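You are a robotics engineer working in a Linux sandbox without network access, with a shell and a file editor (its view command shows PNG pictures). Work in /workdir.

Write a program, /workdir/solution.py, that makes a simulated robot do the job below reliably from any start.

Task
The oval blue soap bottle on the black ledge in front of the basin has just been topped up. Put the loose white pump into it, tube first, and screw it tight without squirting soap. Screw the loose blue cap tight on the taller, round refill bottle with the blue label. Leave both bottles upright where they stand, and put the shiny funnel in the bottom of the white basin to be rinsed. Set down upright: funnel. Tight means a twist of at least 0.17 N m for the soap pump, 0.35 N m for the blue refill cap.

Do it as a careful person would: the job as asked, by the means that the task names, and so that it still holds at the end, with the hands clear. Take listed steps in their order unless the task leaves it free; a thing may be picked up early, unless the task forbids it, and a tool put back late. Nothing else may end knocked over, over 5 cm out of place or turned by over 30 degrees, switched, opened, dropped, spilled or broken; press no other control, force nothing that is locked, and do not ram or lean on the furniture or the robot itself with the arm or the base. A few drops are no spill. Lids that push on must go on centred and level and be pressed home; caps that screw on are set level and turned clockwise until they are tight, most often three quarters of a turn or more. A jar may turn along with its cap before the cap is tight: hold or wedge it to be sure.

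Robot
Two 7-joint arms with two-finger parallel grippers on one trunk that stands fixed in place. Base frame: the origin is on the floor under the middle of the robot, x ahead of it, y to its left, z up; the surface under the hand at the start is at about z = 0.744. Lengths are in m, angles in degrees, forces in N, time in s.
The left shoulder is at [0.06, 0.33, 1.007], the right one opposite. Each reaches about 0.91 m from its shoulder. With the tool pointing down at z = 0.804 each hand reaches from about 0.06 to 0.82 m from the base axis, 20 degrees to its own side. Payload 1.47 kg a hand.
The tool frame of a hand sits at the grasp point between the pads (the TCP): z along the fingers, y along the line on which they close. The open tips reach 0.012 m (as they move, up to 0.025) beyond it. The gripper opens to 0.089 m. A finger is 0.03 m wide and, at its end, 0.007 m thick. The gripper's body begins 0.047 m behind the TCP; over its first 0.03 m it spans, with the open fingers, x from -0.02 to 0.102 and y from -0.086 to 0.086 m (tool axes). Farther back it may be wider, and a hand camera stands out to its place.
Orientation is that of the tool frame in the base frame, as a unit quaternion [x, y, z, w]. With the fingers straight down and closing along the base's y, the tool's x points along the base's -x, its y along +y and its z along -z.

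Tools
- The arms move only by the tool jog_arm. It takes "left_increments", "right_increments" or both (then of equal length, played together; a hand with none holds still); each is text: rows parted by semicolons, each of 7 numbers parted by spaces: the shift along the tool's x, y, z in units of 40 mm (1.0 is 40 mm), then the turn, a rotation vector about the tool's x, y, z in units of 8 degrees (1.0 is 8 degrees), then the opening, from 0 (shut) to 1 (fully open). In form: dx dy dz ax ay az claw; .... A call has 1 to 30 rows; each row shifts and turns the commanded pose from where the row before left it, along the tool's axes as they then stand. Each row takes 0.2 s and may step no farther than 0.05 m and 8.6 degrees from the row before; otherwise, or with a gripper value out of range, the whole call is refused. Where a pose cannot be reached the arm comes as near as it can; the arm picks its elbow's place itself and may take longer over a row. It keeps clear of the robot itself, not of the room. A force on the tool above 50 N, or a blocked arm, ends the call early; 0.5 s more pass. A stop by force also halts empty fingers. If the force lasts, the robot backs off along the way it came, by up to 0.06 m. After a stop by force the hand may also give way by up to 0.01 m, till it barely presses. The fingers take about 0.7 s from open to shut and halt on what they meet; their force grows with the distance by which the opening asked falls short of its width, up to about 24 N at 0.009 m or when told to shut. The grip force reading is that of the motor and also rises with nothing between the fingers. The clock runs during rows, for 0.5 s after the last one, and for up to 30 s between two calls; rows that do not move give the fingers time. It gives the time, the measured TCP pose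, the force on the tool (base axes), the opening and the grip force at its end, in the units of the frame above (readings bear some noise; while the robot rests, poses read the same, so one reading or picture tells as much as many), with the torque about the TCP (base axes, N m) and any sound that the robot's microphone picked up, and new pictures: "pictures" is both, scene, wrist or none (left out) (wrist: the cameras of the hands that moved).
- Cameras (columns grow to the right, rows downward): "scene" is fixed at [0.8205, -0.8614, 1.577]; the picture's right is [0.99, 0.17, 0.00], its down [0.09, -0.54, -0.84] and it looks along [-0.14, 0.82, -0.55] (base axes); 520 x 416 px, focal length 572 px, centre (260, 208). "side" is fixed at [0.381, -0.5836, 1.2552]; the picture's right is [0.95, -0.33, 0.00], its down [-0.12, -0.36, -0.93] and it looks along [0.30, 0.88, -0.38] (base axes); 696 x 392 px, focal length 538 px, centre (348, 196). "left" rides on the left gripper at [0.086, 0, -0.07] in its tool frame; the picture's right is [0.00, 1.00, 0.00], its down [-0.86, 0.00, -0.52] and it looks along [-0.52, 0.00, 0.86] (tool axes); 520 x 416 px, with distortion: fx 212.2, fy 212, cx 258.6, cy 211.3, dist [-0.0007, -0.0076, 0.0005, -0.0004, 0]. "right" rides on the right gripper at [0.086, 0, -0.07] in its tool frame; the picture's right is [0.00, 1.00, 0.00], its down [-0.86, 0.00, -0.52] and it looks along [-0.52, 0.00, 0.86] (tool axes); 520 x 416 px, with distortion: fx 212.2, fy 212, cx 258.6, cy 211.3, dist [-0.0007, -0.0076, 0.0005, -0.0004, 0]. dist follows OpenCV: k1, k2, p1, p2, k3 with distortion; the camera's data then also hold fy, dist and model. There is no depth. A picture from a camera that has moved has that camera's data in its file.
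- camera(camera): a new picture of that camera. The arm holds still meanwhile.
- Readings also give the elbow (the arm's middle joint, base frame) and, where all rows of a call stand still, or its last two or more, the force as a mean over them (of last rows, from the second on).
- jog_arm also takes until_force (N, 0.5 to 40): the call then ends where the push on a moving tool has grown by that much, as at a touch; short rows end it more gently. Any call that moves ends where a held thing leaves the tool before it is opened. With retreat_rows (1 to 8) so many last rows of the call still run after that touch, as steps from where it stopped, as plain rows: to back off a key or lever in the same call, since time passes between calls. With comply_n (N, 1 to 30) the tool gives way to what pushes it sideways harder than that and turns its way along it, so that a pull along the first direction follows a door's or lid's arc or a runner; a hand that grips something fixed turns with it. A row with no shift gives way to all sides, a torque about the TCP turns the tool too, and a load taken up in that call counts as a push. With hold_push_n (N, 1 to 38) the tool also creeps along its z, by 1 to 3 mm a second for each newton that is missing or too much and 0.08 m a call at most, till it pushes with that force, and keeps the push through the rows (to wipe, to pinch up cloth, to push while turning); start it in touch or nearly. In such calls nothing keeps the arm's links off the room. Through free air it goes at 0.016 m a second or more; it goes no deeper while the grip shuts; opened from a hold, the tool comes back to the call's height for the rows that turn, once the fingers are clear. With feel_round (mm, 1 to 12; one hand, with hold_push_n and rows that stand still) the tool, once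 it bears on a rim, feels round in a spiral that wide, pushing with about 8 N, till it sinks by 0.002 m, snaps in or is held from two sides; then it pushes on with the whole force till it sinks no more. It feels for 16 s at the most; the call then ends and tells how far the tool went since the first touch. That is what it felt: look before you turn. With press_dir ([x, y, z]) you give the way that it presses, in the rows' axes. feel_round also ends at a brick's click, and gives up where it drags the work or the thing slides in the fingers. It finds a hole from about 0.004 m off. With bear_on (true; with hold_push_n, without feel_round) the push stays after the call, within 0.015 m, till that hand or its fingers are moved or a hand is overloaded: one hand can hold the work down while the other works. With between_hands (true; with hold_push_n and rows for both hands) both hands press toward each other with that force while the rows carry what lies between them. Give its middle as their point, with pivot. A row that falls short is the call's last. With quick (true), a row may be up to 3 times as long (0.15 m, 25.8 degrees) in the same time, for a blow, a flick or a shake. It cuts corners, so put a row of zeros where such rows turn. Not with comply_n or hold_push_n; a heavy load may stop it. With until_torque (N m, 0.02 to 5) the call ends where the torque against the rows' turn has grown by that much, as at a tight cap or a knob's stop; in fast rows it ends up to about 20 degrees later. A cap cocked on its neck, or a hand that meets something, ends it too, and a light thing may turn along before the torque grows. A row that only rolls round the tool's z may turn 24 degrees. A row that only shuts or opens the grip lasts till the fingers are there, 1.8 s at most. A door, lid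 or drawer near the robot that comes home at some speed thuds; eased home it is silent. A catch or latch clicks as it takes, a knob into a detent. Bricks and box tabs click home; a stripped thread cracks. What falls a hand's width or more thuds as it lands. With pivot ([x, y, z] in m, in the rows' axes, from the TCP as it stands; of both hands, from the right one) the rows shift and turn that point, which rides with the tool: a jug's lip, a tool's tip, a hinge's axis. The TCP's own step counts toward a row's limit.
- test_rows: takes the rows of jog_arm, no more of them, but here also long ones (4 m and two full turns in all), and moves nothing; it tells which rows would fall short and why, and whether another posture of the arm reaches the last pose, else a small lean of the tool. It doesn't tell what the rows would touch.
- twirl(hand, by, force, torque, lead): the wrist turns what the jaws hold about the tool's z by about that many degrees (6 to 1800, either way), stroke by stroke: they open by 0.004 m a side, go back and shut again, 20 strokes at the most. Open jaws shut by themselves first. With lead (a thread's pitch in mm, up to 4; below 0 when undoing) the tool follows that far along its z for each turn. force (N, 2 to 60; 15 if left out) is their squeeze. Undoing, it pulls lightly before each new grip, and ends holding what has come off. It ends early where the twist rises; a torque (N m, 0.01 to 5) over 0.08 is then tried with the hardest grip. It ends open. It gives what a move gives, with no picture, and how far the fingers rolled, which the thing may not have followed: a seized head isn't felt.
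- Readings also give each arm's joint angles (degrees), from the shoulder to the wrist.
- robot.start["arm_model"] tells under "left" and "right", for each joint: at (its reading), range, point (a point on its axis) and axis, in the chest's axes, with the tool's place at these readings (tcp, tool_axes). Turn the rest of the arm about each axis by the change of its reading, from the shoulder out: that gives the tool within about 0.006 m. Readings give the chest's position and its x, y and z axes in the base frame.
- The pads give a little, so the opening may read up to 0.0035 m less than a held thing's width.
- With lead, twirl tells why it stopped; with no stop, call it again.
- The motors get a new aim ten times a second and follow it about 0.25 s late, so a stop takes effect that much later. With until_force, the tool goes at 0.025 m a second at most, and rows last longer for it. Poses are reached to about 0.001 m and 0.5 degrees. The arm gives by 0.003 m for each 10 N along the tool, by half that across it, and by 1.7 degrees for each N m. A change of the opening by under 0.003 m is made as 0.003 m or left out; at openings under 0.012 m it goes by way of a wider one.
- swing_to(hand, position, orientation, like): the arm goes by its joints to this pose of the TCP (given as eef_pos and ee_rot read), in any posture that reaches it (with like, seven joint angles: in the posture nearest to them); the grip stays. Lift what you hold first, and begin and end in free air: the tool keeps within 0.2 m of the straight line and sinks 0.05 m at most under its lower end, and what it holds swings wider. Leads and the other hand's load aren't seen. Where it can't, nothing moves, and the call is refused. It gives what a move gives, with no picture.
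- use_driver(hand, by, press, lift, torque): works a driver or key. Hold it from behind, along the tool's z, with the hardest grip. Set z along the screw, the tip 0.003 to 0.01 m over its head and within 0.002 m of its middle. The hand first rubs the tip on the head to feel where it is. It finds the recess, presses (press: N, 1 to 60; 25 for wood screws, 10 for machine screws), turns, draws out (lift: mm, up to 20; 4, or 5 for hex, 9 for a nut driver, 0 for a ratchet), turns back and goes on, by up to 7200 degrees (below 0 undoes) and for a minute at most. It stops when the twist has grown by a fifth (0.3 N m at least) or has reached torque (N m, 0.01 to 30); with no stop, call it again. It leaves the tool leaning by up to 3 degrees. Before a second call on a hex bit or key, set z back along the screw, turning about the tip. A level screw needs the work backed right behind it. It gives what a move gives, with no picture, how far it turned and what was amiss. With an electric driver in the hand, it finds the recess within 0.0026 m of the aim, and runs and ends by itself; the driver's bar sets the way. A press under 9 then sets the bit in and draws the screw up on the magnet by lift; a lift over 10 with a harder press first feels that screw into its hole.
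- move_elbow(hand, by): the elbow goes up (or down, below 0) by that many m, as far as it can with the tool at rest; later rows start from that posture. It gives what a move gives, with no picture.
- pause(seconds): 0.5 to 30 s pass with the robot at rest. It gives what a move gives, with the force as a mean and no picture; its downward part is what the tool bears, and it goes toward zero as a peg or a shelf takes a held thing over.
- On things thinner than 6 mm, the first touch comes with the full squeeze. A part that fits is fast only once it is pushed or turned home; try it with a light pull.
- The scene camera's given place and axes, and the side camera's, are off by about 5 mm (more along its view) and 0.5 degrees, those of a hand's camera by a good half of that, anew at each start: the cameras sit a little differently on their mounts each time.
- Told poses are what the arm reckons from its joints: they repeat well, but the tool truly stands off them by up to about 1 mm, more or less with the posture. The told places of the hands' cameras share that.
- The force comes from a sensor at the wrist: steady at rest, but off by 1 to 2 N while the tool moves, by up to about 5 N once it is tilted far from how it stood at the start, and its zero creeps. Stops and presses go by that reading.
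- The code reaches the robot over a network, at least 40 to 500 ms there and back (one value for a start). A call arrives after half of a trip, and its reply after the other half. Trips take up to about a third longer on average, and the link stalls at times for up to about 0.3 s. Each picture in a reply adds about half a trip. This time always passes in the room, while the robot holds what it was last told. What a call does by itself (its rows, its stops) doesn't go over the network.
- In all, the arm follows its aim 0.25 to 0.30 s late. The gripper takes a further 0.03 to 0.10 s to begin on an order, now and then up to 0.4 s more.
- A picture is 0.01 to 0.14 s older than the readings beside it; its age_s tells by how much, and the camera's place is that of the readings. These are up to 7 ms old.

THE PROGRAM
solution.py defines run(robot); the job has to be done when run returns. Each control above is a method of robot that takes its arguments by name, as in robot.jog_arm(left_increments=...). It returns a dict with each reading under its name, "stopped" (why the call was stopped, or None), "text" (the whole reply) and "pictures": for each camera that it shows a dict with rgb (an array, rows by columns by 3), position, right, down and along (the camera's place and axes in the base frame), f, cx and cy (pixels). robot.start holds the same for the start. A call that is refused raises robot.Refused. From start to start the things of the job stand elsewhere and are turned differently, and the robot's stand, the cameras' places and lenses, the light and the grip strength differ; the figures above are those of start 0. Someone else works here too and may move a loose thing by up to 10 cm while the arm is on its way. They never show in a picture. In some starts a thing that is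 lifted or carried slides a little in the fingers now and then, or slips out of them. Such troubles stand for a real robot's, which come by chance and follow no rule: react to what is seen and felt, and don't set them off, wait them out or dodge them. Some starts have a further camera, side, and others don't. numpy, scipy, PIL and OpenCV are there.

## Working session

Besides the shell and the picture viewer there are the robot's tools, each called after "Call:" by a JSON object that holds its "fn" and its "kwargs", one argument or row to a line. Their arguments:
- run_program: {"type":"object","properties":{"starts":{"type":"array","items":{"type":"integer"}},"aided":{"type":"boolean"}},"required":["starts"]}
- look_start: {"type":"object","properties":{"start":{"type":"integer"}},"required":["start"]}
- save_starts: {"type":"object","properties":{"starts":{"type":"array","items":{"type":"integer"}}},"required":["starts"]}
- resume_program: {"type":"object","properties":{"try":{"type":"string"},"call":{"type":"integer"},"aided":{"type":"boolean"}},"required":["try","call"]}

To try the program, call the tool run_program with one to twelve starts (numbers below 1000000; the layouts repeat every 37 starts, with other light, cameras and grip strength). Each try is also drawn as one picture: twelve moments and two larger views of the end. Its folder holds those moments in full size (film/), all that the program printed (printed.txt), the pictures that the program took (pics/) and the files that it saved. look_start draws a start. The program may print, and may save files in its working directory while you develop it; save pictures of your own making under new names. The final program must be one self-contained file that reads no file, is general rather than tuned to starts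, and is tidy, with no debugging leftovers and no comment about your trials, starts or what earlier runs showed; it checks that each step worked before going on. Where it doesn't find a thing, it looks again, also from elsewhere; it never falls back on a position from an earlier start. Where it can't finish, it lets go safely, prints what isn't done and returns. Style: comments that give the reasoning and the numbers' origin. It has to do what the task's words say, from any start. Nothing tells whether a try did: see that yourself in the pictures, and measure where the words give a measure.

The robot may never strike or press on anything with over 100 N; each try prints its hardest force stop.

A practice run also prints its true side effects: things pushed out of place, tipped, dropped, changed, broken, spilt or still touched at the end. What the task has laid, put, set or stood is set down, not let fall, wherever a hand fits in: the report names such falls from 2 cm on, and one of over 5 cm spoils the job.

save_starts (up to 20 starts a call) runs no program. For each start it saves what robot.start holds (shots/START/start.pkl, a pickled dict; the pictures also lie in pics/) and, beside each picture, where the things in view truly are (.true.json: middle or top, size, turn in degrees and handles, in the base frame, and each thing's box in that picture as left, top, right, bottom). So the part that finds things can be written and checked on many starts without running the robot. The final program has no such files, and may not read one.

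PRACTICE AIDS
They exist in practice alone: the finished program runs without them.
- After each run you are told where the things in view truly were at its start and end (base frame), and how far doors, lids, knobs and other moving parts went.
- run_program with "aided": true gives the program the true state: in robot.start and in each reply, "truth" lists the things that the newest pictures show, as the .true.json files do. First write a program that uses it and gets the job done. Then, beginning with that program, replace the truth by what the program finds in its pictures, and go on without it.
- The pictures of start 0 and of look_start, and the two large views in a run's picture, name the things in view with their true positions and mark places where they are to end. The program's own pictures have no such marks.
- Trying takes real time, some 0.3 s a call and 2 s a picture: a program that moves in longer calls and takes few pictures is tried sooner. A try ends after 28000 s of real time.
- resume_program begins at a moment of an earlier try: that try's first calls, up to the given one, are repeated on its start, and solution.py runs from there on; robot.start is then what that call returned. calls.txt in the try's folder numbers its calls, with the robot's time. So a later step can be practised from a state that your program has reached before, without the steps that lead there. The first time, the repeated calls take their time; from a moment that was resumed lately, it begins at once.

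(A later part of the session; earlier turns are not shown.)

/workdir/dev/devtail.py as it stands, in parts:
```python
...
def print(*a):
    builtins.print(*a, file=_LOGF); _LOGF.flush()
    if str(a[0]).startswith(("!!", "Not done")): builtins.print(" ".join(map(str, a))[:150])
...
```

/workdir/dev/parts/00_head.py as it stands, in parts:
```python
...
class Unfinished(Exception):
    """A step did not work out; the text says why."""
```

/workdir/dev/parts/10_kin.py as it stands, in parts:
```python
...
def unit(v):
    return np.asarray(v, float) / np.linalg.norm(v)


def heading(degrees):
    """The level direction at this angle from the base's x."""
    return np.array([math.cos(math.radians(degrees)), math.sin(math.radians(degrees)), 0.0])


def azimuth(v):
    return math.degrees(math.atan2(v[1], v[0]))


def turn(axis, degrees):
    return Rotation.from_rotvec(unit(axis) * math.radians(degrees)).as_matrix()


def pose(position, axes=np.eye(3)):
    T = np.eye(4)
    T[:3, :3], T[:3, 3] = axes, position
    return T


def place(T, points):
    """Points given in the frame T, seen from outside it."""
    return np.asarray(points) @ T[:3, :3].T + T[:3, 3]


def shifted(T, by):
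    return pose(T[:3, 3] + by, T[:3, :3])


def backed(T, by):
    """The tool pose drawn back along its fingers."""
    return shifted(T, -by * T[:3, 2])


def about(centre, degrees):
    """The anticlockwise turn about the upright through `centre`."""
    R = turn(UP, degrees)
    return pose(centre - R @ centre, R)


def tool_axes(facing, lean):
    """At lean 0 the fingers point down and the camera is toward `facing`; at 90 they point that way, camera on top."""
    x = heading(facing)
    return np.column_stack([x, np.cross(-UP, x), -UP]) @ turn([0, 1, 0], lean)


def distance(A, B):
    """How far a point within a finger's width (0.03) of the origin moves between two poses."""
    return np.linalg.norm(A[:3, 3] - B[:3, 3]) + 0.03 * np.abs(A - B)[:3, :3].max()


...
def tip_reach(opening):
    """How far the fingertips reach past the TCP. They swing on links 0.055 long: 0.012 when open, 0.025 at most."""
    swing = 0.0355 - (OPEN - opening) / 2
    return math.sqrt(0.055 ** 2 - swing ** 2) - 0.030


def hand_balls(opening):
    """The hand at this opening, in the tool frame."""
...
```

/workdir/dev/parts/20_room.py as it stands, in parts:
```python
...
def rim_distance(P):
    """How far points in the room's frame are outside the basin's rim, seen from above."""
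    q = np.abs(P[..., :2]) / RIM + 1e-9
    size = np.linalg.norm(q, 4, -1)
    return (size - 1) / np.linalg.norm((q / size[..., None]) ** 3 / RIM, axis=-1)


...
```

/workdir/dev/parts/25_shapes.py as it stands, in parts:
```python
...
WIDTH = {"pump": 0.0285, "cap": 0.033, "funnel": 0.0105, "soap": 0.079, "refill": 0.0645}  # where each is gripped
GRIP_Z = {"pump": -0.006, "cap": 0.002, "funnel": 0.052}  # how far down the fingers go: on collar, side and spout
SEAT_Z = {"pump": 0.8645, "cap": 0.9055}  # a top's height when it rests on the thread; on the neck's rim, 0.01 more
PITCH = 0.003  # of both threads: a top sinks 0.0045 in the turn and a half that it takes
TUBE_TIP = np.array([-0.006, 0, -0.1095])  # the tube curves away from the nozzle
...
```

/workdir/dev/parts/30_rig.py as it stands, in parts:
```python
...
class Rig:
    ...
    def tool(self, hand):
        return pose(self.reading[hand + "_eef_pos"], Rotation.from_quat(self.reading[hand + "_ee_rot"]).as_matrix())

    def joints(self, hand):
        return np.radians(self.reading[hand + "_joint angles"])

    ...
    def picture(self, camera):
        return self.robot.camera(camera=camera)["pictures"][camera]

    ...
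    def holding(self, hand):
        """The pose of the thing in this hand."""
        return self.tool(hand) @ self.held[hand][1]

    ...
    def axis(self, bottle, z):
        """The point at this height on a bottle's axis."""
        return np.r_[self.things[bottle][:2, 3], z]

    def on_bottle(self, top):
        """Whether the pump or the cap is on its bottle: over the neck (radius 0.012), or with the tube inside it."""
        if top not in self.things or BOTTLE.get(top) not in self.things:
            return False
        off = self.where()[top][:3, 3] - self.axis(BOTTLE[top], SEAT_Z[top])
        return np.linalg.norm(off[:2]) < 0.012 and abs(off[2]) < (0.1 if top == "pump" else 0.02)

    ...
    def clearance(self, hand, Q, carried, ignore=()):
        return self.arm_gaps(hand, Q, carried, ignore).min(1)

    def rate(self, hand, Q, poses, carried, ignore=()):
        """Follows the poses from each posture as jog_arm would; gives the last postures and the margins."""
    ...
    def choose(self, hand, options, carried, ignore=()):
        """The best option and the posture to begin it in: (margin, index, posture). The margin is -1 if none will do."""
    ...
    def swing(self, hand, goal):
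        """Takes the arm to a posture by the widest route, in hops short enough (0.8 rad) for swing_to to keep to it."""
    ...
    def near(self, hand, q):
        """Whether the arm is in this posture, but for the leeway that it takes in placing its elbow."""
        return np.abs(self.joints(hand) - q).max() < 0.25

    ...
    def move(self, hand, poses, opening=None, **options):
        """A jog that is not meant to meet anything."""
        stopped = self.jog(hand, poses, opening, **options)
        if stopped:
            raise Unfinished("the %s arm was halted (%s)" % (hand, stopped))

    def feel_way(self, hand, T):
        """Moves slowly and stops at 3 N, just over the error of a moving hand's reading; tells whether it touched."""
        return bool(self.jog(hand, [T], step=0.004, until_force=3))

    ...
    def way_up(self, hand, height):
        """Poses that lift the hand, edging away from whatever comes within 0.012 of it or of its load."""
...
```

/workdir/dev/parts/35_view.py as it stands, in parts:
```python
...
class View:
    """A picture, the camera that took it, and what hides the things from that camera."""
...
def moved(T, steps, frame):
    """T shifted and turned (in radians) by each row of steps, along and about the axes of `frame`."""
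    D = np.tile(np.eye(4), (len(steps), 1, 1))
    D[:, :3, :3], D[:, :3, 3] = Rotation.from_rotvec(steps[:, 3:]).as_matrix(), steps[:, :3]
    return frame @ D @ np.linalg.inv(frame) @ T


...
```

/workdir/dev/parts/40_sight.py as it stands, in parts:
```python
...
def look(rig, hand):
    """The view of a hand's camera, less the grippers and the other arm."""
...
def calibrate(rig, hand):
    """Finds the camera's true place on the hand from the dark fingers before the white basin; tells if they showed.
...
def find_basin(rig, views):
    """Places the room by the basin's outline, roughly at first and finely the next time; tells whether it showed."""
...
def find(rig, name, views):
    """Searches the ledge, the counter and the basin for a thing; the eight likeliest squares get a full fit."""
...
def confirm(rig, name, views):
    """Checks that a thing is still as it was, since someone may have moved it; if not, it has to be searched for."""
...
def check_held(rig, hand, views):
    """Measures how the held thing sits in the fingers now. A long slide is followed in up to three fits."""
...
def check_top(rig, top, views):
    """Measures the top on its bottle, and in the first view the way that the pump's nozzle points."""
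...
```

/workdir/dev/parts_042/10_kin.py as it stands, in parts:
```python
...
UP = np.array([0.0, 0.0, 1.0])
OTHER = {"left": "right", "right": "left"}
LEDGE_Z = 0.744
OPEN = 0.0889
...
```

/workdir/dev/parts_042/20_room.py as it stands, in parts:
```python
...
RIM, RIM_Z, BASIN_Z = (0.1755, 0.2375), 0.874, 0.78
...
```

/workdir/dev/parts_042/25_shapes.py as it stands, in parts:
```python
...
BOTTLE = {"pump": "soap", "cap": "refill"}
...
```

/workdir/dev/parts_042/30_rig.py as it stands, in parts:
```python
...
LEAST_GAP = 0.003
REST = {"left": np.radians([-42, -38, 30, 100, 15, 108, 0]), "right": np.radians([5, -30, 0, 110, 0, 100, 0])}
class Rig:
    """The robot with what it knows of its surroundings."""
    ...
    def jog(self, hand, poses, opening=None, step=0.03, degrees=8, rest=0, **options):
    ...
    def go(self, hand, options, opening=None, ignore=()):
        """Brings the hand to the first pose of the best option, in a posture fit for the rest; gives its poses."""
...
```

```bash
cd /workdir && cat > dev/parts/50_steps.py <<'EOF'


# ---------------------------------------------------------------------------------------------------------------------
# Looking round


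def retire(rig, hand):
    """Takes an empty hand up over the tallest bottle (0.92) and back to its own side."""
    height = rig.tool(hand)[2, 3]
    if height < 0.95:
        rig.move(hand, rig.way_up(hand, 0.96 - height))
    if not rig.near(hand, REST[hand]):
        rig.swing(hand, REST[hand])


def park(rig):
    """Retires both hands, first the one whose place of rest is freer."""
    for hand in sorted(OTHER, key=lambda hand: -rig.clearance(hand, REST[hand][None], rig.carried(hand))[0]):
        retire(rig, hand)


def face_basin(rig, hand):
    """Calibrates a hand's camera, with the basin's bottom behind the fingers; gives its view of the basin."""
    sight = unit([-0.086, 0, 0.07])  # from the camera to the TCP; 0.23 along it keeps the hand well over the rim
    for y in (0, -0.05, 0.05):
        options = [(abs(facing) * 1e-4, [rig.room @ pose([0, y, BASIN_Z] - 0.23 * R @ sight, R)])
                   for facing in range(-45, 46, 15) for lean in (80, 65, 50) for R in [tool_axes(facing, lean)]]
        rig.go(hand, options, 0.05)
        if calibrate(rig, hand):
            break
    return look(rig, hand)


def survey(rig):
    """Finds the basin, which places the whole room, and calibrates the hands' cameras."""
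    pictures = rig.robot.start["pictures"]
    if rig.room is None and not find_basin(rig, [View(picture) for picture in pictures.values()]):
        for hand in OTHER:  # tipping the hands on the spot makes their cameras look farther ahead
            T = rig.tool(hand)
            rig.move(hand, [pose(T[:3, 3], turn([0, 1, 0], -20) @ T[:3, :3])])
        if not find_basin(rig, [View(rig.picture(camera)) for camera in pictures]):
            raise Unfinished("the basin is nowhere to be seen")
    views = []
    for hand in OTHER:
        park(rig)
        views.append(face_basin(rig, hand))
    if not find_basin(rig, views):
        raise Unfinished("the basin is not where it seemed to be")


def overview(rig, hand, y):
    """The view from above the ledge's front edge, high enough to take in the ledge's whole length."""
    retire(rig, OTHER[hand])
    rig.go(hand, [(abs(facing) * 1e-4 + 0.1 * up, [rig.room @ pose([-0.36, y, 1.02 + up], tool_axes(facing, 40))])
                  for facing in (0, -20, 20, -40, 40) for up in (0, 0.05)])
    return look(rig, hand)


def locate(rig, names):
    """Searches until these things are known, each time from another pair of places along the ledge."""
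    for left, right in ((0.06, -0.13), (0.14, -0.03), (-0.05, -0.28)):
        if all(name in rig.things for name in names):
            return
        park(rig)
        views = [overview(rig, "left", left), overview(rig, "right", right)]
        for name in ("soap", "refill", "funnel", "pump", "cap"):  # the big ones first, since they hide the small ones
            if name not in rig.things:
                find(rig, name, views)
    for name in names:
        if name not in rig.things:
            raise Unfinished("the %s is nowhere to be seen" % name)


# ---------------------------------------------------------------------------------------------------------------------
# Gripping. A finger is 0.03 wide, so its corners lie 0.015 from its middle. A grip is (penalty, tool pose).

FACINGS = range(-180, 180, 15)


def collar_grips(P):
    """Pinches on the lying pump's collar, with the camera on the head's side, so that it is on top later."""
    to_head = unit(P[:3, 2] * [1, 1, 0])
    centre = P[:3, 3] + 0.005 * to_head  # the fingers then hardly stick out under the collar, where the neck will be
    corners = np.array([(x, y, 0) for x in (-0.015, 0.015) for y in (-0.025, 0.025)])  # of the open fingertips
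    grips = []
    for roll in (0, 10, -10, 15, -15, 20, -20, 25, -25):  # away from the basin or a bottle
        for lean in (0, -5, 5, -10, 10):
            R = turn(to_head, roll) @ tool_axes(azimuth(to_head), lean)
            # The deeper past the collar's axis the safer the hold, but the ledge lies 0.0145 under that axis.
            depth = min(0.011, (0.0138 + (corners @ R[2]).min()) / -R[2, 2])
            if depth > 0.003:
                grips.append((1.2 * (0.011 - depth), pose(centre + (depth - tip_reach(0.032)) * R[:, 2], R)))
    return grips


def side_grip(foot, facing, lean, width):
    """The tool pose for a pinch on something round and upright, with the fingers' lowest corner level with `foot`."""
    R = tool_axes(facing, lean)
    corner = foot + 0.015 * (lean - 45) / 45 * heading(facing)  # at any lean the pads then straddle the axis
    return pose(corner + R @ [0.015, 0, -tip_reach(width)], R)


def round_grips(rig, hand, name, goals, use, ignore=()):
    """Pinches on a round thing, as a function of its pose.

    It stays upright, so the hand keeps its lean; each lean is rated by the margin that it leaves for the poses
    use(grip) at the best of the goals.
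    """
    def grips(foot, lean):
        return [side_grip(foot + GRIP_Z[name] * UP, facing, lean, WIDTH[name]) for facing in FACINGS]

    balls = hand_balls(WIDTH[name] + 0.012)
    margins = {lean: rig.choose(hand, [(0, use(G)) for goal in goals for G in grips(goal, lean)], balls, ignore)[0]
               for lean in (0, 20, 35, 50, 60, 70)}
    return lambda T: [(AMPLE_GAP - margin + lean * 1e-4, G) for lean, margin in margins.items()
                      if margin > 2 * LEAST_GAP for G in grips(T[:3, 3], lean)]


def tip_grips(T):
    """Shallow pinches high on the funnel's spout, with no more than the fingertips' upper corners past it."""
    spout = T[:3, 3] + 0.062 * UP
    return [(abs(facing) * 2e-5 + (0.008 - depth) * 1.5 + aside,
             pose(spout + depth * heading(facing) + R @ [-0.014, aside, -tip_reach(0.018)], R))
            for facing in range(-20, 26, 5) for lean in (35, 50, 65, 80)
            for depth, aside in ((0.008, 0), (0.005, 0.002)) for R in [tool_axes(facing, lean)]]


def pinch(rig, hand, name):
    """Shuts the fingers; if they meet the thing's width, notes it as held, centred and squared by the flat pads."""
    if abs(rig.grip(hand, 0) - WIDTH[name]) > 0.003:  # as much as the pads give
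        return False
    D = np.linalg.inv(rig.tool(hand)) @ rig.things[name]
    square = Rotation.align_vectors([D[:3, 2] * (1, 0, 1)], [D[:3, 2]])[0].as_matrix()
    rig.held[hand] = (name, pose(D[:3, 3] * (1, 0, 1), square @ D[:3, :3]))
    return True


def release(rig, hand, opening, back):
    """Opens the fingers and draws them back by this much."""
    if rig.held[hand]:
        rig.things[rig.held[hand][0]] = rig.holding(hand)
    rig.held[hand] = None
    rig.grip(hand, opening)
    if back:
        rig.move(hand, [backed(rig.tool(hand), back)])


def take(rig, hand, name, grips, opening, lift):
    """Picks a thing up by the best of grips(its pose), looking at it twice more on the way in case it is moved."""
    for _ in range(4):
        planned = rig.things[name]
        options = [(penalty, [before, G, before, shifted(before, max(0, lift - 0.03) * UP)])
                   for penalty, G in grips(planned)
                   for before in (backed(G, 0.06), shifted(backed(G, 0.03), 0.05 * UP))]
        before, G = rig.go(hand, options, opening, [name])[:2]
        for approach in (pose(0.3 * before[:3, 3] + 0.7 * G[:3, 3], G[:3, :3]), G):
            confirm(rig, name, [look(rig, hand)])
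            change = rig.things[name] @ np.linalg.inv(planned)
            if distance(change @ G, G) > 0.012:  # too far for the planned gaps to hold
                break
            touched = rig.jog(hand, [change @ approach], step=0.005, until_force=5)
            if touched and distance(rig.tool(hand), change @ G) > 0.003:
                break
        else:
            if pinch(rig, hand, name):
                way = rig.way_up(hand, lift)
                rig.way_back = [T @ rig.held[hand][1] for T in way[::-1]]
                rig.move(hand, way)
                return
        rig.grip(hand, opening)
        rig.move(hand, [before])
    raise Unfinished("the %s could not be gripped" % name)


def upright(rig, hand, centre, facing=None):
    """The tool pose at which the held thing stands upright with its origin at `centre`."""
    grip, axes = rig.held[hand][1], rig.tool(hand)[:3, :3]
    level = Rotation.align_vectors([UP], [axes @ grip[:3, 2]])[0].as_matrix() @ axes
    if facing is not None:
        level = turn(UP, facing - 90 - azimuth(level[:, 1])) @ level
    return pose(centre - level @ grip[:3, 3], level)


def hold(rig, hand, top):
    """Grips this top's bottle from the side where it stands, so that it can't turn along."""
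    bottle = BOTTLE[top]
    for _ in range(4):
        planned = rig.things[bottle]
        if bottle == "soap":
            # At its widest and squarely on its two ends: gripped aslant, an oval turns or pops out of the fingers.
            square = (azimuth(planned[:3, 1]) + 90) % 180 - 90
            ways = [(abs(skew) * 8e-4 + up * 0.3, square + skew, LEDGE_Z + 0.039 + up)
                    for skew in (0, 5, -5) for up in (0, 0.009)]
        else:
            # Halfway up, and from the right, which leaves most room to the left hand.
            ways = [(abs(facing - 60) * 1e-4, facing, LEDGE_Z + 0.086) for facing in range(0, 100, 15)]
        options = [(penalty + (90 - lean) * 5e-4, [backed(G, 0.065), backed(G, 0.005)]) for penalty, facing, z in ways
                   for lean in (90, 83) for G in [pose(rig.axis(bottle, z), tool_axes(facing, lean))]]
        before, G = rig.go(hand, options, OPEN, [bottle, top] if rig.on_bottle(top) else [bottle])
        confirm(rig, bottle, [look(rig, hand)])
        change = rig.things[bottle] @ np.linalg.inv(planned)
        if distance(change @ G, G) > 0.012:
            continue
        touched = rig.jog(hand, [change @ before, change @ G], step=0.005, until_force=5)
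        if not touched and abs(rig.grip(hand, 0) - WIDTH[bottle]) < 0.005:
            T = rig.tool(hand)  # the fingers have drawn the bottle to their middle
            aside = T[:3, 1] @ (T[:3, 3] - rig.axis(bottle, T[2, 3]))
            rig.things[bottle] = shifted(rig.things[bottle], aside * T[:3, 1] * [1, 1, 0])
            return
        release(rig, hand, OPEN, 0.06)
    raise Unfinished("the %s bottle could not be held" % bottle)


def unhold(rig, hand, top):
    """Lets go of this top's bottle, and looks that it still stands there."""
    release(rig, hand, OPEN, 0.07)
    confirm(rig, BOTTLE[top], [look(rig, hand)])


# ---------------------------------------------------------------------------------------------------------------------
# Setting a top on its neck and screwing it tight

TIGHT = {"pump": 0.17, "cap": 0.35}  # N m, as the task asks
RISE = {"pump": 0.06, "cap": 0.03}  # takes the fingertips from their grip to above the head or the cap


def thread_tube(rig, hand):
    """Feeds the held pump's tube into the soap bottle, until the collar is just above the neck."""
    sightings = []

    def measure(check):  # the clear bottle shows poorly from above, so the median of the last five sightings is used
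        views = [look(rig, hand)]
        check_held(rig, hand, views)
        check(rig, "soap", views)
        sightings.append(rig.things["soap"][:3, 3])
        rig.things["soap"] = pose(np.median(sightings[-5:], 0), rig.things["soap"][:3, :3])

    above = SEAT_Z["pump"] - TUBE_TIP[2] + 0.017  # the neck's rim is about as high as the seated collar's middle
    rig.go(hand, [(abs(facing - 10) * 1e-4,
                   [upright(rig, hand, rig.axis("soap", z), facing) for z in (above, SEAT_Z["pump"])])
                  for facing in range(-10, 70, 10)], ignore=["soap"])
    for _ in range(8):
        # First it is the tube's tip that has to be over the opening. It goes in once a look finds it there.
        measure(confirm)
        T = upright(rig, hand, rig.axis("soap", above - 0.008))
        T = shifted(T, (rig.axis("soap", 0) - place(T @ rig.held[hand][1], TUBE_TIP)) * [1, 1, 0])
        if distance(T, rig.tool(hand)) > 0.003:
            rig.move(hand, [T], step=0.015)
        elif rig.feel_way(hand, shifted(T, -0.025 * UP)):
            rig.move(hand, [shifted(T, 0.008 * UP)], step=0.015)
        else:
            break
    else:
        raise Unfinished("the tube does not go into the bottle")
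    for z in (0.056, 0.022):  # then the collar: until the chamber is at the opening, and until it is inside
        measure(refine)
        if rig.feel_way(hand, upright(rig, hand, rig.axis("soap", SEAT_Z["pump"] + z))):
            raise Unfinished("the pump catches in the neck")


def seat(rig, hand, top, cameras):
    """Sets the held top level over the neck and lowers it until the thread bears it.

    It has only half a millimetre of play, less than sight can tell, so the height at which it touches decides: on the
    thread, or 0.01 higher on the rim. From the rim it is worked round until it drops over the neck.
    """
    def measure():
        check_held(rig, hand, [look(rig, camera) for camera in cameras])

    def height():
        return rig.holding(hand)[2, 3] - SEAT_Z[top]

    def lower(T):
        floor = rig.tool(hand)[2, 3] - height() - 0.004
        rig.jog(hand, [T, shifted(T, (floor - T[2, 3]) * UP)], step=0.0015, until_force=3)

    bottle = BOTTLE[top]
    for attempt in range(12):
        for _ in range(3):
            measure()
            T = upright(rig, hand, rig.axis(bottle, SEAT_Z[top] + 0.015))
            there = distance(T, rig.tool(hand)) < 0.003
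            rig.feel_way(hand, T)
            if there:
                break
        lower(shifted(T, min(0.0015, 0.0005 * attempt) * heading(137.5 * attempt)))  # golden angles spread evenly
        T = rig.tool(hand)
        if height() > 0.006 and rig.claw[OTHER[hand]] == 0:
            rig.jog(hand, [], rest=2, hold_push_n=8, feel_round=4, press_dir=[float(v) for v in -T[2, :3]])
        elif height() > 0.006:
            # feel_round would drag a bottle that isn't held. So the top stirs instead, three and a half times round,
            # sinking from just over the rim to 0.0011 under its touch, where the arm's give makes some 4 N.
            radii = np.linspace(*((0.0033, 0.0012) if attempt % 2 == 0 else (0.002, 0.002)), 28)
            levels = np.linspace(0.0006, -0.0011, 28)
            rig.move(hand, [shifted(T, radii[k] * heading(45 * k + 100 * attempt) + levels[k] * UP) for k in range(28)])
            lower(shifted(T, levels[-1] * UP))
        if height() < 0.006:
            measure()  # the hand also sinks when the top merely slides up in the fingers
        if height() < 0.003:
            rig.things[bottle] = pose([*rig.holding(hand)[:2, 3], LEDGE_Z], rig.things[bottle][:3, :3])
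            rig.turned[top] = 0
            return
        rig.move(hand, [shifted(rig.tool(hand), (0.015 - height()) * UP)])
    raise Unfinished("the %s does not go over the neck" % top)


def stroke_poses(G, centre, degrees, rise):
    """Coming down to the grip G and turning it clockwise about the upright through `centre`."""
    turns = np.linspace(0, degrees, 1 + math.ceil(degrees / 20))[1:]
    return [shifted(G, rise * UP), G] + [about(centre, -a) @ G for a in turns]


def stroke_options(grips, centre, rise):
    """Each grip with a long, a middling and a short stroke; the long one is preferred."""
    return [(penalty + (180 - degrees) * 5e-5, stroke_poses(G, centre, degrees, rise))
            for penalty, G in grips for degrees in (180, 100, 60)]


def regrip(rig, hand, top):
    """Takes the top that sits on its bottle from above, in a posture that leaves room to turn it."""
    bottle, opening = BOTTLE[top], WIDTH[top] + 0.01
    for _ in range(4):
        centre = rig.axis(bottle, min(rig.things[top][2, 3], SEAT_Z[top] + 0.008))
        if top == "pump":  # the fingers pass on both sides of the head, with the nozzle sticking out between them
            ways = [(azimuth(rig.things[top][:3, 0]) + a, 0) for a in (0, 180)]
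        else:
            ways = [(facing, lean) for facing in range(-180, 180, 20) for lean in (0, 20, 35)]
        grips = [(lean * 1e-4, side_grip(centre + GRIP_Z[top] * UP, facing, lean, WIDTH[top])) for facing, lean in ways]
        before, G = rig.go(hand, stroke_options(grips, centre, RISE[top]), opening, [top, bottle])[:2]
        check_top(rig, top, [look(rig, hand), look(rig, OTHER[hand])])
        if top == "pump" and abs(rig.things[top][:3, 0] @ G[:3, 1]) > math.sin(math.radians(10)):
            continue  # a finger might come down on the nozzle, and squirt
        before, G = (shifted(T, rig.things[top][:3, 3] - centre) for T in (before, G))
        if not rig.jog(hand, [before, G], step=0.005, until_force=3) and pinch(rig, hand, top):
            return
        rig.grip(hand, opening)
        rig.move(hand, [before])
    raise Unfinished("the %s could not be gripped on its bottle" % top)


def free_turn(rig, hand, centre, opening, ignore):
    """How many degrees the hand can turn clockwise about the upright through `centre`, and still open there."""
    Q, T, carried = rig.joints(hand)[None], rig.tool(hand), hand_balls(opening)
    for degrees in range(0, 300, 10):
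        Q, margin = rig.rate(hand, Q, [about(centre, -degrees - 10) @ T], carried, ignore)
        if margin[0] < LEAST_GAP - 0.001:  # a little under what the stroke was chosen by
            return degrees
    return 300


def stroke(rig, hand, top, centre, limit):
    """Turns the gripped top clockwise by up to `limit` degrees; gives the degrees turned and the twist that it bears.

    A loose top turns with about 0.02 N m, so it is spun until 0.12 N m. From there it goes 3 degrees at a time, with
    the twist read at rest, until twice in a row that is a good third over what is asked; much more might strip it.
    """
    start, zero, turned, twists = rig.tool(hand), rig.twist(hand, centre), 0, []
    while turned < limit - 2:
        snug = len(twists) > 0 and (len(twists) < 3 or max(twists[-3:]) > 0.08)  # else it was only a rough spot
        if not snug:
            twists = []
        end = min(limit, turned + (3 if snug else 120))
        poses = [shifted(about(centre, -a) @ start, -PITCH * a / 360 * UP) for a in [*np.arange(turned, end, 5)[1:], end]]
        before = azimuth(rig.tool(hand)[:3, 1])
        stopped = rig.jog(hand, poses, rest=2, **({} if snug else {"until_torque": 0.12}))
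        turned += (before - azimuth(rig.tool(hand)[:3, 1]) + 90) % 360 - 90
        twist = rig.twist(hand, centre) - zero
        if snug or stopped or twist > 0.1:
            twists.append(twist)
        tight = len(twists) > 1 and min(twists[-2:]) > 1.35 * TIGHT[top]
        if tight or len(twists) > 18:  # the twist rises over some 35 degrees; past 54, the fingers must be slipping
            break
    return turned, np.median(twists[-3:]) if twists else 0.0


def screw(rig, hand, top):
    """Turns the top stroke by stroke until it is tight, and leaves the hand above it."""
    opening = WIDTH[top] + 0.01
    for _ in range(14):  # a turn and a half takes nine of the shortest strokes
        if not rig.held[hand]:
            regrip(rig, hand, top)
        if rig.holding(hand)[2, 3] > SEAT_Z[top] + 0.003:
            seat(rig, hand, top, OTHER)
        centre = rig.holding(hand)[:3, 3]
        turned, twist = stroke(rig, hand, top, centre, free_turn(rig, hand, centre, opening, [top, BOTTLE[top]]))
        rig.turned[top] += turned
        release(rig, hand, opening, 0)
        rig.move(hand, [shifted(rig.tool(hand), RISE[top] * UP)])
        if twist > 1.15 * TIGHT[top]:  # with an allowance for the sensor's error
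            if rig.turned[top] < 270:  # a sound thread takes three quarters of a turn or more
                raise Unfinished("the %s is cocked on its neck" % top)
            return
    raise Unfinished("the %s does not get tight" % top)
EOF
cat > dev/parts/60_run.py <<'EOF'


# ---------------------------------------------------------------------------------------------------------------------
# The job. Each step begins with empty hands and from whatever is known, so that it can simply be run again.
# Openings before a grip are about 0.01 over the thing's width; lifts take it over the basin's rim or its neighbours.


def close_soap(rig):
    locate(rig, ["soap", "pump"])
    retire(rig, "left")
    if not rig.on_bottle("pump"):
        take(rig, "right", "pump", collar_grips, 0.037, 0.14)
        thread_tube(rig, "right")
        seat(rig, "right", "pump", ["right"])
        release(rig, "right", 0.045, 0.06)
    hold(rig, "right", "pump")
    screw(rig, "left", "pump")
    unhold(rig, "right", "pump")


def close_refill(rig):
    both = ["cap", "refill"]
    locate(rig, both)
    hold(rig, "right", "cap")
    if not rig.on_bottle("cap"):
        centre = rig.axis("refill", SEAT_Z["cap"])
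        grips = round_grips(rig, "left", "cap", [centre], lambda G: stroke_poses(G, centre, 60, 0.04), both)
        take(rig, "left", "cap", grips, 0.045, 0.04)
        over_neck = [(0, upright(rig, "left", centre, facing)) for facing in FACINGS]
        rig.go("left", stroke_options(over_neck, centre, 0.04), ignore=both)
        rig.feel_way("left", shifted(rig.tool("left"), -0.02 * UP))  # into the holding hand's view
        seat(rig, "left", "cap", OTHER)
    screw(rig, "left", "cap")
    unhold(rig, "right", "cap")


def draw_out(rig, hand):
    """Slides the funnel from under the basin's overhang by more than its radius, the way that the fingers came."""
    take(rig, hand, "funnel", tip_grips, 0.018, 0)
    T = rig.tool(hand)
    rig.jog(hand, [shifted(T, -0.055 * unit(T[:3, 2] * [1, 1, 0]))], step=0.005, until_force=6)
    release(rig, hand, 0.03, 0.05)


def rinse_funnel(rig):
    hand = "left"
    locate(rig, ["funnel"])
    for _ in range(3):
        # With its spout this near the rim, the funnel can neither be gripped fully nor lifted past the rim.
        if -0.02 < rim_distance(place(np.linalg.inv(rig.room), rig.things["funnel"][:3, 3])) < 0.028:
            draw_out(rig, hand)
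    # The flat of the bottom measures 0.16 by 0.24; these spots lie wholly on it, and beside the drain (radius 0.028).
    spots = [place(rig.room, [x, y, BASIN_Z]) for x in (-0.03, 0.01) for y in (0.073, -0.073)]
    grips = round_grips(rig, hand, "funnel", spots, lambda G: [shifted(G, 0.1 * UP), G, backed(G, 0.05)])
    take(rig, hand, "funnel", grips, 0.024, 0.15)
    goals = [upright(rig, hand, spot, facing) for spot in spots for facing in FACINGS]
    G = rig.go(hand, [(0, [shifted(G, 0.1 * UP), shifted(G, 0.004 * UP)]) for G in goals])[1]
    # The last of the way is felt, and goes far enough either side of the bottom to allow for a slide in the fingers.
    rig.move(hand, [shifted(G, 0.02 * UP)], step=0.015)
    rig.jog(hand, [shifted(G, -0.018 * UP)], step=0.0015, until_force=2.5)
    check_held(rig, hand, [look(rig, hand)])
    release(rig, hand, 0.04, 0.06)
    rig.things["funnel"] = pose([*rig.things["funnel"][:2, 3], BASIN_Z])
    confirm(rig, "funnel", [look(rig, hand)])  # that it stands there upright


def let_go(rig):
    """Leaves a held top on its bottle, puts anything else back the way that it was taken, and frees a bottle last."""
    for hand in sorted(OTHER, key=lambda hand: not rig.held[hand]):
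        if rig.held[hand]:
            name, grip = rig.held[hand]
            if rig.on_bottle(name):
                rig.feel_way(hand, upright(rig, hand, rig.axis(BOTTLE[name], SEAT_Z[name])))
            elif len(rig.way_back) > 1:
                way = [T @ np.linalg.inv(grip) for T in rig.way_back]
                rig.move(hand, rig.way_up(hand, 0.02))
                rig.go(hand, [(0, way[:-3])], ignore=BOTTLE.values())  # it may have lain right against a bottle
                rig.jog(hand, way + [shifted(way[-1], -0.008 * UP)], step=0.004, until_force=3)
        if rig.claw[hand] == 0:
            release(rig, hand, min(OPEN, max(0.04, rig.opening(hand) + 0.015)), 0.06)


def persist(rig, step):
    """Tries a step up to five times, each time with empty hands; gives the last trouble, or None once it has worked."""
    for _ in range(5):
        try:
            let_go(rig)
            step(rig)
            return None
        except (Unfinished, rig.robot.Refused) as trouble:
            why = str(trouble)
    return why


def run(robot):
    rig = Rig(robot)
    why = persist(rig, survey)
    if why:
        print("Not done: the whole job, since %s." % why)
        return
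    for step, aim in ((close_soap, "screwing the pump into the soap bottle"),
                      (close_refill, "screwing the cap on the refill bottle"),
                      (rinse_funnel, "putting the funnel into the basin"),
                      (park, "taking the hands away")):
        why = persist(rig, step)
        if why:
            print("Not done: %s, since %s." % (aim, why))
EOF
sed -i 's/^PITCH = 0.003 .*/PITCH = 0.003  # of both threads: the collar sinks 0.0045 in the turn and a half that it takes/' dev/parts/25_shapes.py
cat dev/parts/[0-8]*.py > /tmp/final.py; wc /tmp/final.py; awk 'length>120{print FILENAME":"FNR": "length}' dev/parts/*.py
python3 - <<'EOF'
import ast,re,builtins
src=open('/tmp/final.py').read(); t=ast.parse(src)
defs=[]
for n in ast.walk(t):
    if isinstance(n,(ast.FunctionDef,ast.ClassDef)): defs.append(n.name)
for n in t.body:
    if isinstance(n,ast.Assign):
        for x in ast.walk(n.targets[0]):
            if isinstance(x,ast.Name): defs.append(x.id)
code=[n.id if isinstance(n,ast.Name) else n.attr for n in ast.walk(t) if isinstance(n,(ast.Name,ast.Attribute)) and isinstance(n.ctx,ast.Load)]
print('unused',[d for d in defs if d not in code])
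stored={n.id for n in ast.walk(t) if isinstance(n,ast.Name) and isinstance(n.ctx,ast.Store)}|{a.arg for n in ast.walk(t) if isinstance(n,ast.arguments) for a in n.args+([n.kwarg] if n.kwarg else [])}|set(defs)|set(dir(builtins))|{'copy','math','cv2','np','cdist','Rotation','trouble'}
print('undefined',{n.id for n in ast.walk(t) if isinstance(n,ast.Name)}-stored)
EOF
```

```text
 1401 10462 76156 /tmp/final.py
dev/parts/30_rig.py:127: 121
dev/parts/50_steps.py:363: 122
unused ['run', '__init__', '__init__', '__init__']
undefined set()
```

```bash
cd /workdir; ls; ls dev dev/parts; cat dev/parts/00_head.py dev/parts/10_kin.py dev/parts/20_room.py
```

```text
__pycache__
dev
pics
runs
shots
solution.py
start0
dev:
cam.py
data.py
devtail.py
errs.py
events.sh
exp.sh
lib0.py
live.py
logs.py
mont.py
moves.py
off.py
parts
parts_028
parts_042
parts_aided_backup
parts_before_wiring
pecks.py
plan.py
rep.py
res.py
run_aided.py
scores.py
short.sh
slip.py
stubs.py
summ.py
vis.py

dev/parts:
00_head.py
10_kin.py
20_room.py
25_shapes.py
30_rig.py
35_view.py
40_sight.py
50_steps.py
60_run.py
"""Closes the soap bottle and the refill bottle, and stands the funnel in the basin.

1. The right hand takes the pump by its collar, feeds the tube into the soap bottle and sets the collar on the neck.
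   Then it holds the bottle while the left hand screws the collar tight. The head is never pressed, so nothing squirts.
2. The right hand holds the refill bottle; the left hand sets the cap on it and screws it tight.
3. The left hand stands the funnel on the bottom of the basin.

The ledge is narrow, with the basin behind it and a wall at its end, so each move is first checked against a model of
the arms, the room and the things. The basin's outline places the room. A thing is found by fitting its outline to the
edges in the hands' pictures, and is looked at again just before it is touched and while it is held. What sight leaves
open, about a millimetre, is settled by touch.

Lengths are in m, angles in degrees and joint vectors in radians, unless said otherwise. A pose is a 4 x 4 matrix in
the base frame.
"""
import copy
import math

import cv2
import numpy as np
from scipy.spatial.distance import cdist
from scipy.spatial.transform import Rotation

UP = np.array([0.0, 0.0, 1.0])
OTHER = {"left": "right", "right": "left"}
BOTTLE = {"pump": "soap", "cap": "refill"}  # each top and the bottle that it belongs on
OPEN = 0.0889  # the gripper's full opening


class Unfinished(Exception):
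    """A step did not work out; the text says why."""


# ---------------------------------------------------------------------------------------------------------------------
# Geometry


def unit(v):
    return np.asarray(v, float) / np.linalg.norm(v)


def heading(degrees):
    """The level direction at this angle from the base's x."""
    return np.array([math.cos(math.radians(degrees)), math.sin(math.radians(degrees)), 0.0])


def azimuth(v):
    return math.degrees(math.atan2(v[1], v[0]))


def turn(axis, degrees):
    return Rotation.from_rotvec(unit(axis) * math.radians(degrees)).as_matrix()


def pose(position, axes=np.eye(3)):
    T = np.eye(4)
    T[:3, :3], T[:3, 3] = axes, position
    return T


def place(T, points):
    """Points given in the frame T, seen from outside it."""
    return np.asarray(points) @ T[:3, :3].T + T[:3, 3]


def shifted(T, by):
    return pose(T[:3, 3] + by, T[:3, :3])


def backed(T, by):
    """The tool pose drawn back along its fingers."""
    return shifted(T, -by * T[:3, 2])


def about(centre, degrees):
    """The anticlockwise turn about the upright through `centre`."""
    R = turn(UP, degrees)
    return pose(centre - R @ centre, R)


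def tool_axes(facing, lean):
    """At lean 0 the fingers point down and the camera is toward `facing`; at 90 they point that way, camera on top."""
    x = heading(facing)
    return np.column_stack([x, np.cross(-UP, x), -UP]) @ turn([0, 1, 0], lean)


def distance(A, B):
    """How far a point within a finger's width (0.03) of the origin moves between two poses."""
    return np.linalg.norm(A[:3, 3] - B[:3, 3]) + 0.03 * np.abs(A - B)[:3, :3].max()


def between(A, B, step, degrees):
    """Evenly spaced poses after A up to B, no farther apart than `step` and `degrees`."""
    spin = Rotation.from_matrix(A[:3, :3].T @ B[:3, :3]).as_rotvec()
    way = B[:3, 3] - A[:3, 3]
    n = max(1, math.ceil(np.linalg.norm(way) / step), math.ceil(math.degrees(np.linalg.norm(spin)) / degrees))
    return [pose(A[:3, 3] + way * i / n, A[:3, :3] @ Rotation.from_rotvec(spin * i / n).as_matrix())
            for i in range(1, n + 1)]


# ---------------------------------------------------------------------------------------------------------------------
# The robot's body. For keeping clear, all that moves is covered with balls, as rows (x, y, z, radius). Their sizes come
# from the gripper's description and, for the links and the camera, from the robot's outline in pictures.


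def tip_reach(opening):
    """How far the fingertips reach past the TCP. They swing on links 0.055 long: 0.012 when open, 0.025 at most."""
    swing = 0.0355 - (OPEN - opening) / 2
    return math.sqrt(0.055 ** 2 - swing ** 2) - 0.030


def hand_balls(opening):
    """The hand at this opening, in the tool frame."""
    y, z = opening / 2, tip_reach(opening)
    half = [(x, y + 0.004, z - back, 0.004) for x in (-0.011, 0.011) for back in (0.006, 0.018)]  # fingertip
    half += [(x, y + 0.005, z - 0.031, 0.0065) for x in (-0.009, 0.009)]  # finger's root
    half += [(0, y + 0.009, z - 0.047, 0.014), (0, y + 0.026, z - 0.061, 0.016),  # knuckles
             (0, 0.03, -0.068, 0.023), (0, 0.024, -0.095, 0.034), (0, 0.018, -0.13, 0.04),  # body
             (-0.043, 0.009, -0.096, 0.02)]
    middle = [(0, 0, -0.069, 0.023), (0.086, 0, -0.078, 0.02), (0.056, 0, -0.106, 0.013),  # palm, camera, its bracket
              (0, 0, -0.17, 0.048), (0, 0, -0.21, 0.052), (0, 0, -0.25, 0.06)]  # wrist
    return np.array(half + [(x, -y, z, r) for x, y, z, r in half] + middle)


class Arm:
    """One arm's kinematics, from the robot's own model. Q is always an array of postures, one in each row."""

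    def __init__(self, start, hand):
        model = start["arm_model"][hand]
        chest = pose(start["chest position"], np.array(start["chest axes"]).T)
        self.zero = np.radians(model["at"])
        self.low, self.high = np.radians(model["range"]).T
        self.points = place(chest, model["point"])
        self.axes = np.array([unit(chest[:3, :3] @ axis) for axis in model["axis"]])
        self.tool = chest @ pose(model["tcp"], Rotation.from_matrix(np.array(model["tool_axes"]).T).as_matrix())
        self.cross = np.array([np.cross(np.eye(3), axis) for axis in self.axes])

    def forward(self, Q):
        """The TCPs, the tool's axes, and each joint's point and axis."""
        angle = (Q - self.zero)[..., None, None]
        turns = np.eye(3) + np.sin(angle) * self.cross + (1 - np.cos(angle)) * (self.cross @ self.cross)  # Rodrigues
        R, t = np.tile(np.eye(3), (len(Q), 1, 1)), np.zeros((len(Q), 3))
        points, axes = [], []
        for j in range(7):
            points.append(R @ self.points[j] + t)
            axes.append(R @ self.axes[j])
            R = R @ turns[:, j]
            t = points[-1] - R @ self.points[j]
        return R @ self.tool[:3, 3] + t, R @ self.tool[:3, :3], np.stack(points, 1), np.stack(axes, 1)

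    def solve(self, Q, T, rounds):
        """Leads the postures to the tool pose T by damped least squares; turns count at the hand's length, 0.25.

        Gives them with their ease: the Jacobian's least singular value, or 0 where T is missed by a millimetre.
        """
        for i in range(rounds + 1):
            tcp, R, points, axes = self.forward(Q)
            miss = np.c_[T[:3, 3] - tcp, 0.25 * Rotation.from_matrix(T[:3, :3] @ R.transpose(0, 2, 1)).as_rotvec()]
            J = np.concatenate([np.cross(axes, tcp[:, None] - points), 0.25 * axes], 2)
            JJ = J.transpose(0, 2, 1) @ J
            if i == rounds:
                return Q, np.sqrt(np.abs(np.linalg.eigvalsh(JJ)[:, 0])) * (np.linalg.norm(miss, axis=1) < 0.001)
            step = (J @ np.linalg.solve(JJ + 1e-4 * np.eye(6), miss[..., None]))[..., 0]
            step /= np.maximum(1, np.abs(step).max(1, keepdims=True) / 0.5)  # the linear model holds to about 0.5 rad
            Q = np.clip(Q + step, self.low, self.high)

    def balls(self, Q, carried):
        """Centres and radii of 14 balls on the links, shoulder first, and of the balls that ride on the tool."""
        tcp, R, points, axes = self.forward(Q)
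        shoulder, top, elbow, wrist = points[:, 1], points[:, 2], points[:, 3], points[:, 4]
        along = axes[:, 4] * np.sign(np.sum(axes[:, 4] * (wrist - elbow), 1, keepdims=True))
        links = [(shoulder - 0.14 * UP, 0.07), (shoulder, 0.07), (shoulder - 0.08 * axes[:, 1], 0.06),
                 (0.65 * shoulder + 0.35 * top - 0.06 * axes[:, 1], 0.065), (0.35 * shoulder + 0.65 * top, 0.065),
                 (elbow - 0.02 * axes[:, 3], 0.065), (elbow + 0.085 * axes[:, 3], 0.06),
                 (0.65 * elbow + 0.35 * (wrist - 0.22 * along) + 0.075 * axes[:, 3], 0.06),
                 (wrist - 0.25 * along + 0.03 * axes[:, 3], 0.06), (wrist - 0.18 * along, 0.055),
                 (wrist - 0.12 * along - 0.01 * axes[:, 5], 0.06), (wrist - 0.06 * along - 0.04 * axes[:, 5], 0.055),
                 (wrist - 0.055 * axes[:, 5], 0.055), (wrist, 0.06)]
        centres = np.concatenate([np.stack([centre for centre, _ in links], 1),
                                  tcp[:, None] + carried[:, :3] @ R.transpose(0, 2, 1)], 1)
        return centres, np.r_[[radius + 0.006 for _, radius in links], carried[:, 3]]  # the model is good to 0.006


# ---------------------------------------------------------------------------------------------------------------------
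# The room's built-in parts, as triangulated from pictures. The room's frame lies on the floor under the basin's middle,
# with x toward the tap and y toward the side wall. Boxes are pairs of opposite corners.

LEDGE_Z, BASIN_Z, RIM_Z = 0.744, 0.78, 0.874  # heights of the ledge, and of the basin's bottom and rim
RIM = (0.1755, 0.2375)  # the rim's half axes; its shape is x^4 + y^4 = 1
LEDGE_X, COUNTER_Y, WALL_Y = -0.307, -0.262, 0.275  # the ledge's front, the side counter's front, the side wall
TOPS = [((LEDGE_X, -1.2, 0), (0.3, 0.3, LEDGE_Z)), ((-0.72, -1.2, 0), (0.3, COUNTER_Y, LEDGE_Z))]
FIXTURES = [((-0.72, WALL_Y, 0), (0.3, 0.47, 2.5)),  # side wall
            ((-0.735, WALL_Y - 0.005, 0), (-0.69, 0.47, 2.5)),  # door frame at its end
            ((0.24, -1.2, 0), (0.4, 0.47, 2.5)),  # back wall
            ((-0.29, 0.225, 1.2), (0.06, 0.3, 1.36)),  # towel hook
            ((0.08, -0.03, 0.98), (0.3, 0.03, 1.1)),  # tap
            ((-0.30, -1.2, 0), (0.3, -0.55, 1.0))]  # the far end of the counter, with its toiletries
UNSEEN = [((LEDGE_X, -0.5, 0), (-0.17, WALL_Y, 0.92))]  # counts as full, a bottle high, until it has been looked at
# In the base frame: the robot's trunk, mast and head, and the space behind it, which no camera shows.
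OWN_STAND = [((-0.3, -0.45, 0), (0.175, 0.45, 0.745)), ((-0.15, -0.03, 0), (-0.08, 0.03, 2.0)),
             ((-0.15, -0.09, 1.45), (0.06, 0.09, 2.0)), ((-0.5, -1.0, 0), (-0.2, 1.0, 2.0))]


def box_distance(P, low, high):
    """How far points are outside a box; below 0 inside it."""
    q = np.maximum(np.array(low) - P, P - np.array(high))
    return np.linalg.norm(np.maximum(q, 0), axis=-1) + np.minimum(q.max(-1), 0)


def rim_distance(P):
    """How far points in the room's frame are outside the basin's rim, seen from above."""
    q = np.abs(P[..., :2]) / RIM + 1e-9
    size = np.linalg.norm(q, 4, -1)
    return (size - 1) / np.linalg.norm((q / size[..., None]) ** 3 / RIM, axis=-1)


def room_clearance(room, centres, radii, boxes=FIXTURES):
    """Each ball's gap to the room. The heights of level tops are well known, so a gap above one counts fivefold."""
    P = place(np.linalg.inv(room), centres)
    out, z = rim_distance(P), P[..., 2]
    bowl = np.stack([out + 0.2 * np.maximum(0, RIM_Z - 0.03 - z), z], -1)  # the basin's wall draws in lower down
    solid = [box_distance(P, *box) for box in boxes] + [box_distance(centres, *box) for box in OWN_STAND]
    solid.append(box_distance(bowl, (-0.015, 0), (0, RIM_Z)))
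    level = [box_distance(P, *box) for box in TOPS] + [box_distance(bowl, (-1, 0), (-0.01, BASIN_Z))]
    return np.minimum(np.min(solid, 0) - radii, 5 * (np.min(level, 0) - radii))
```

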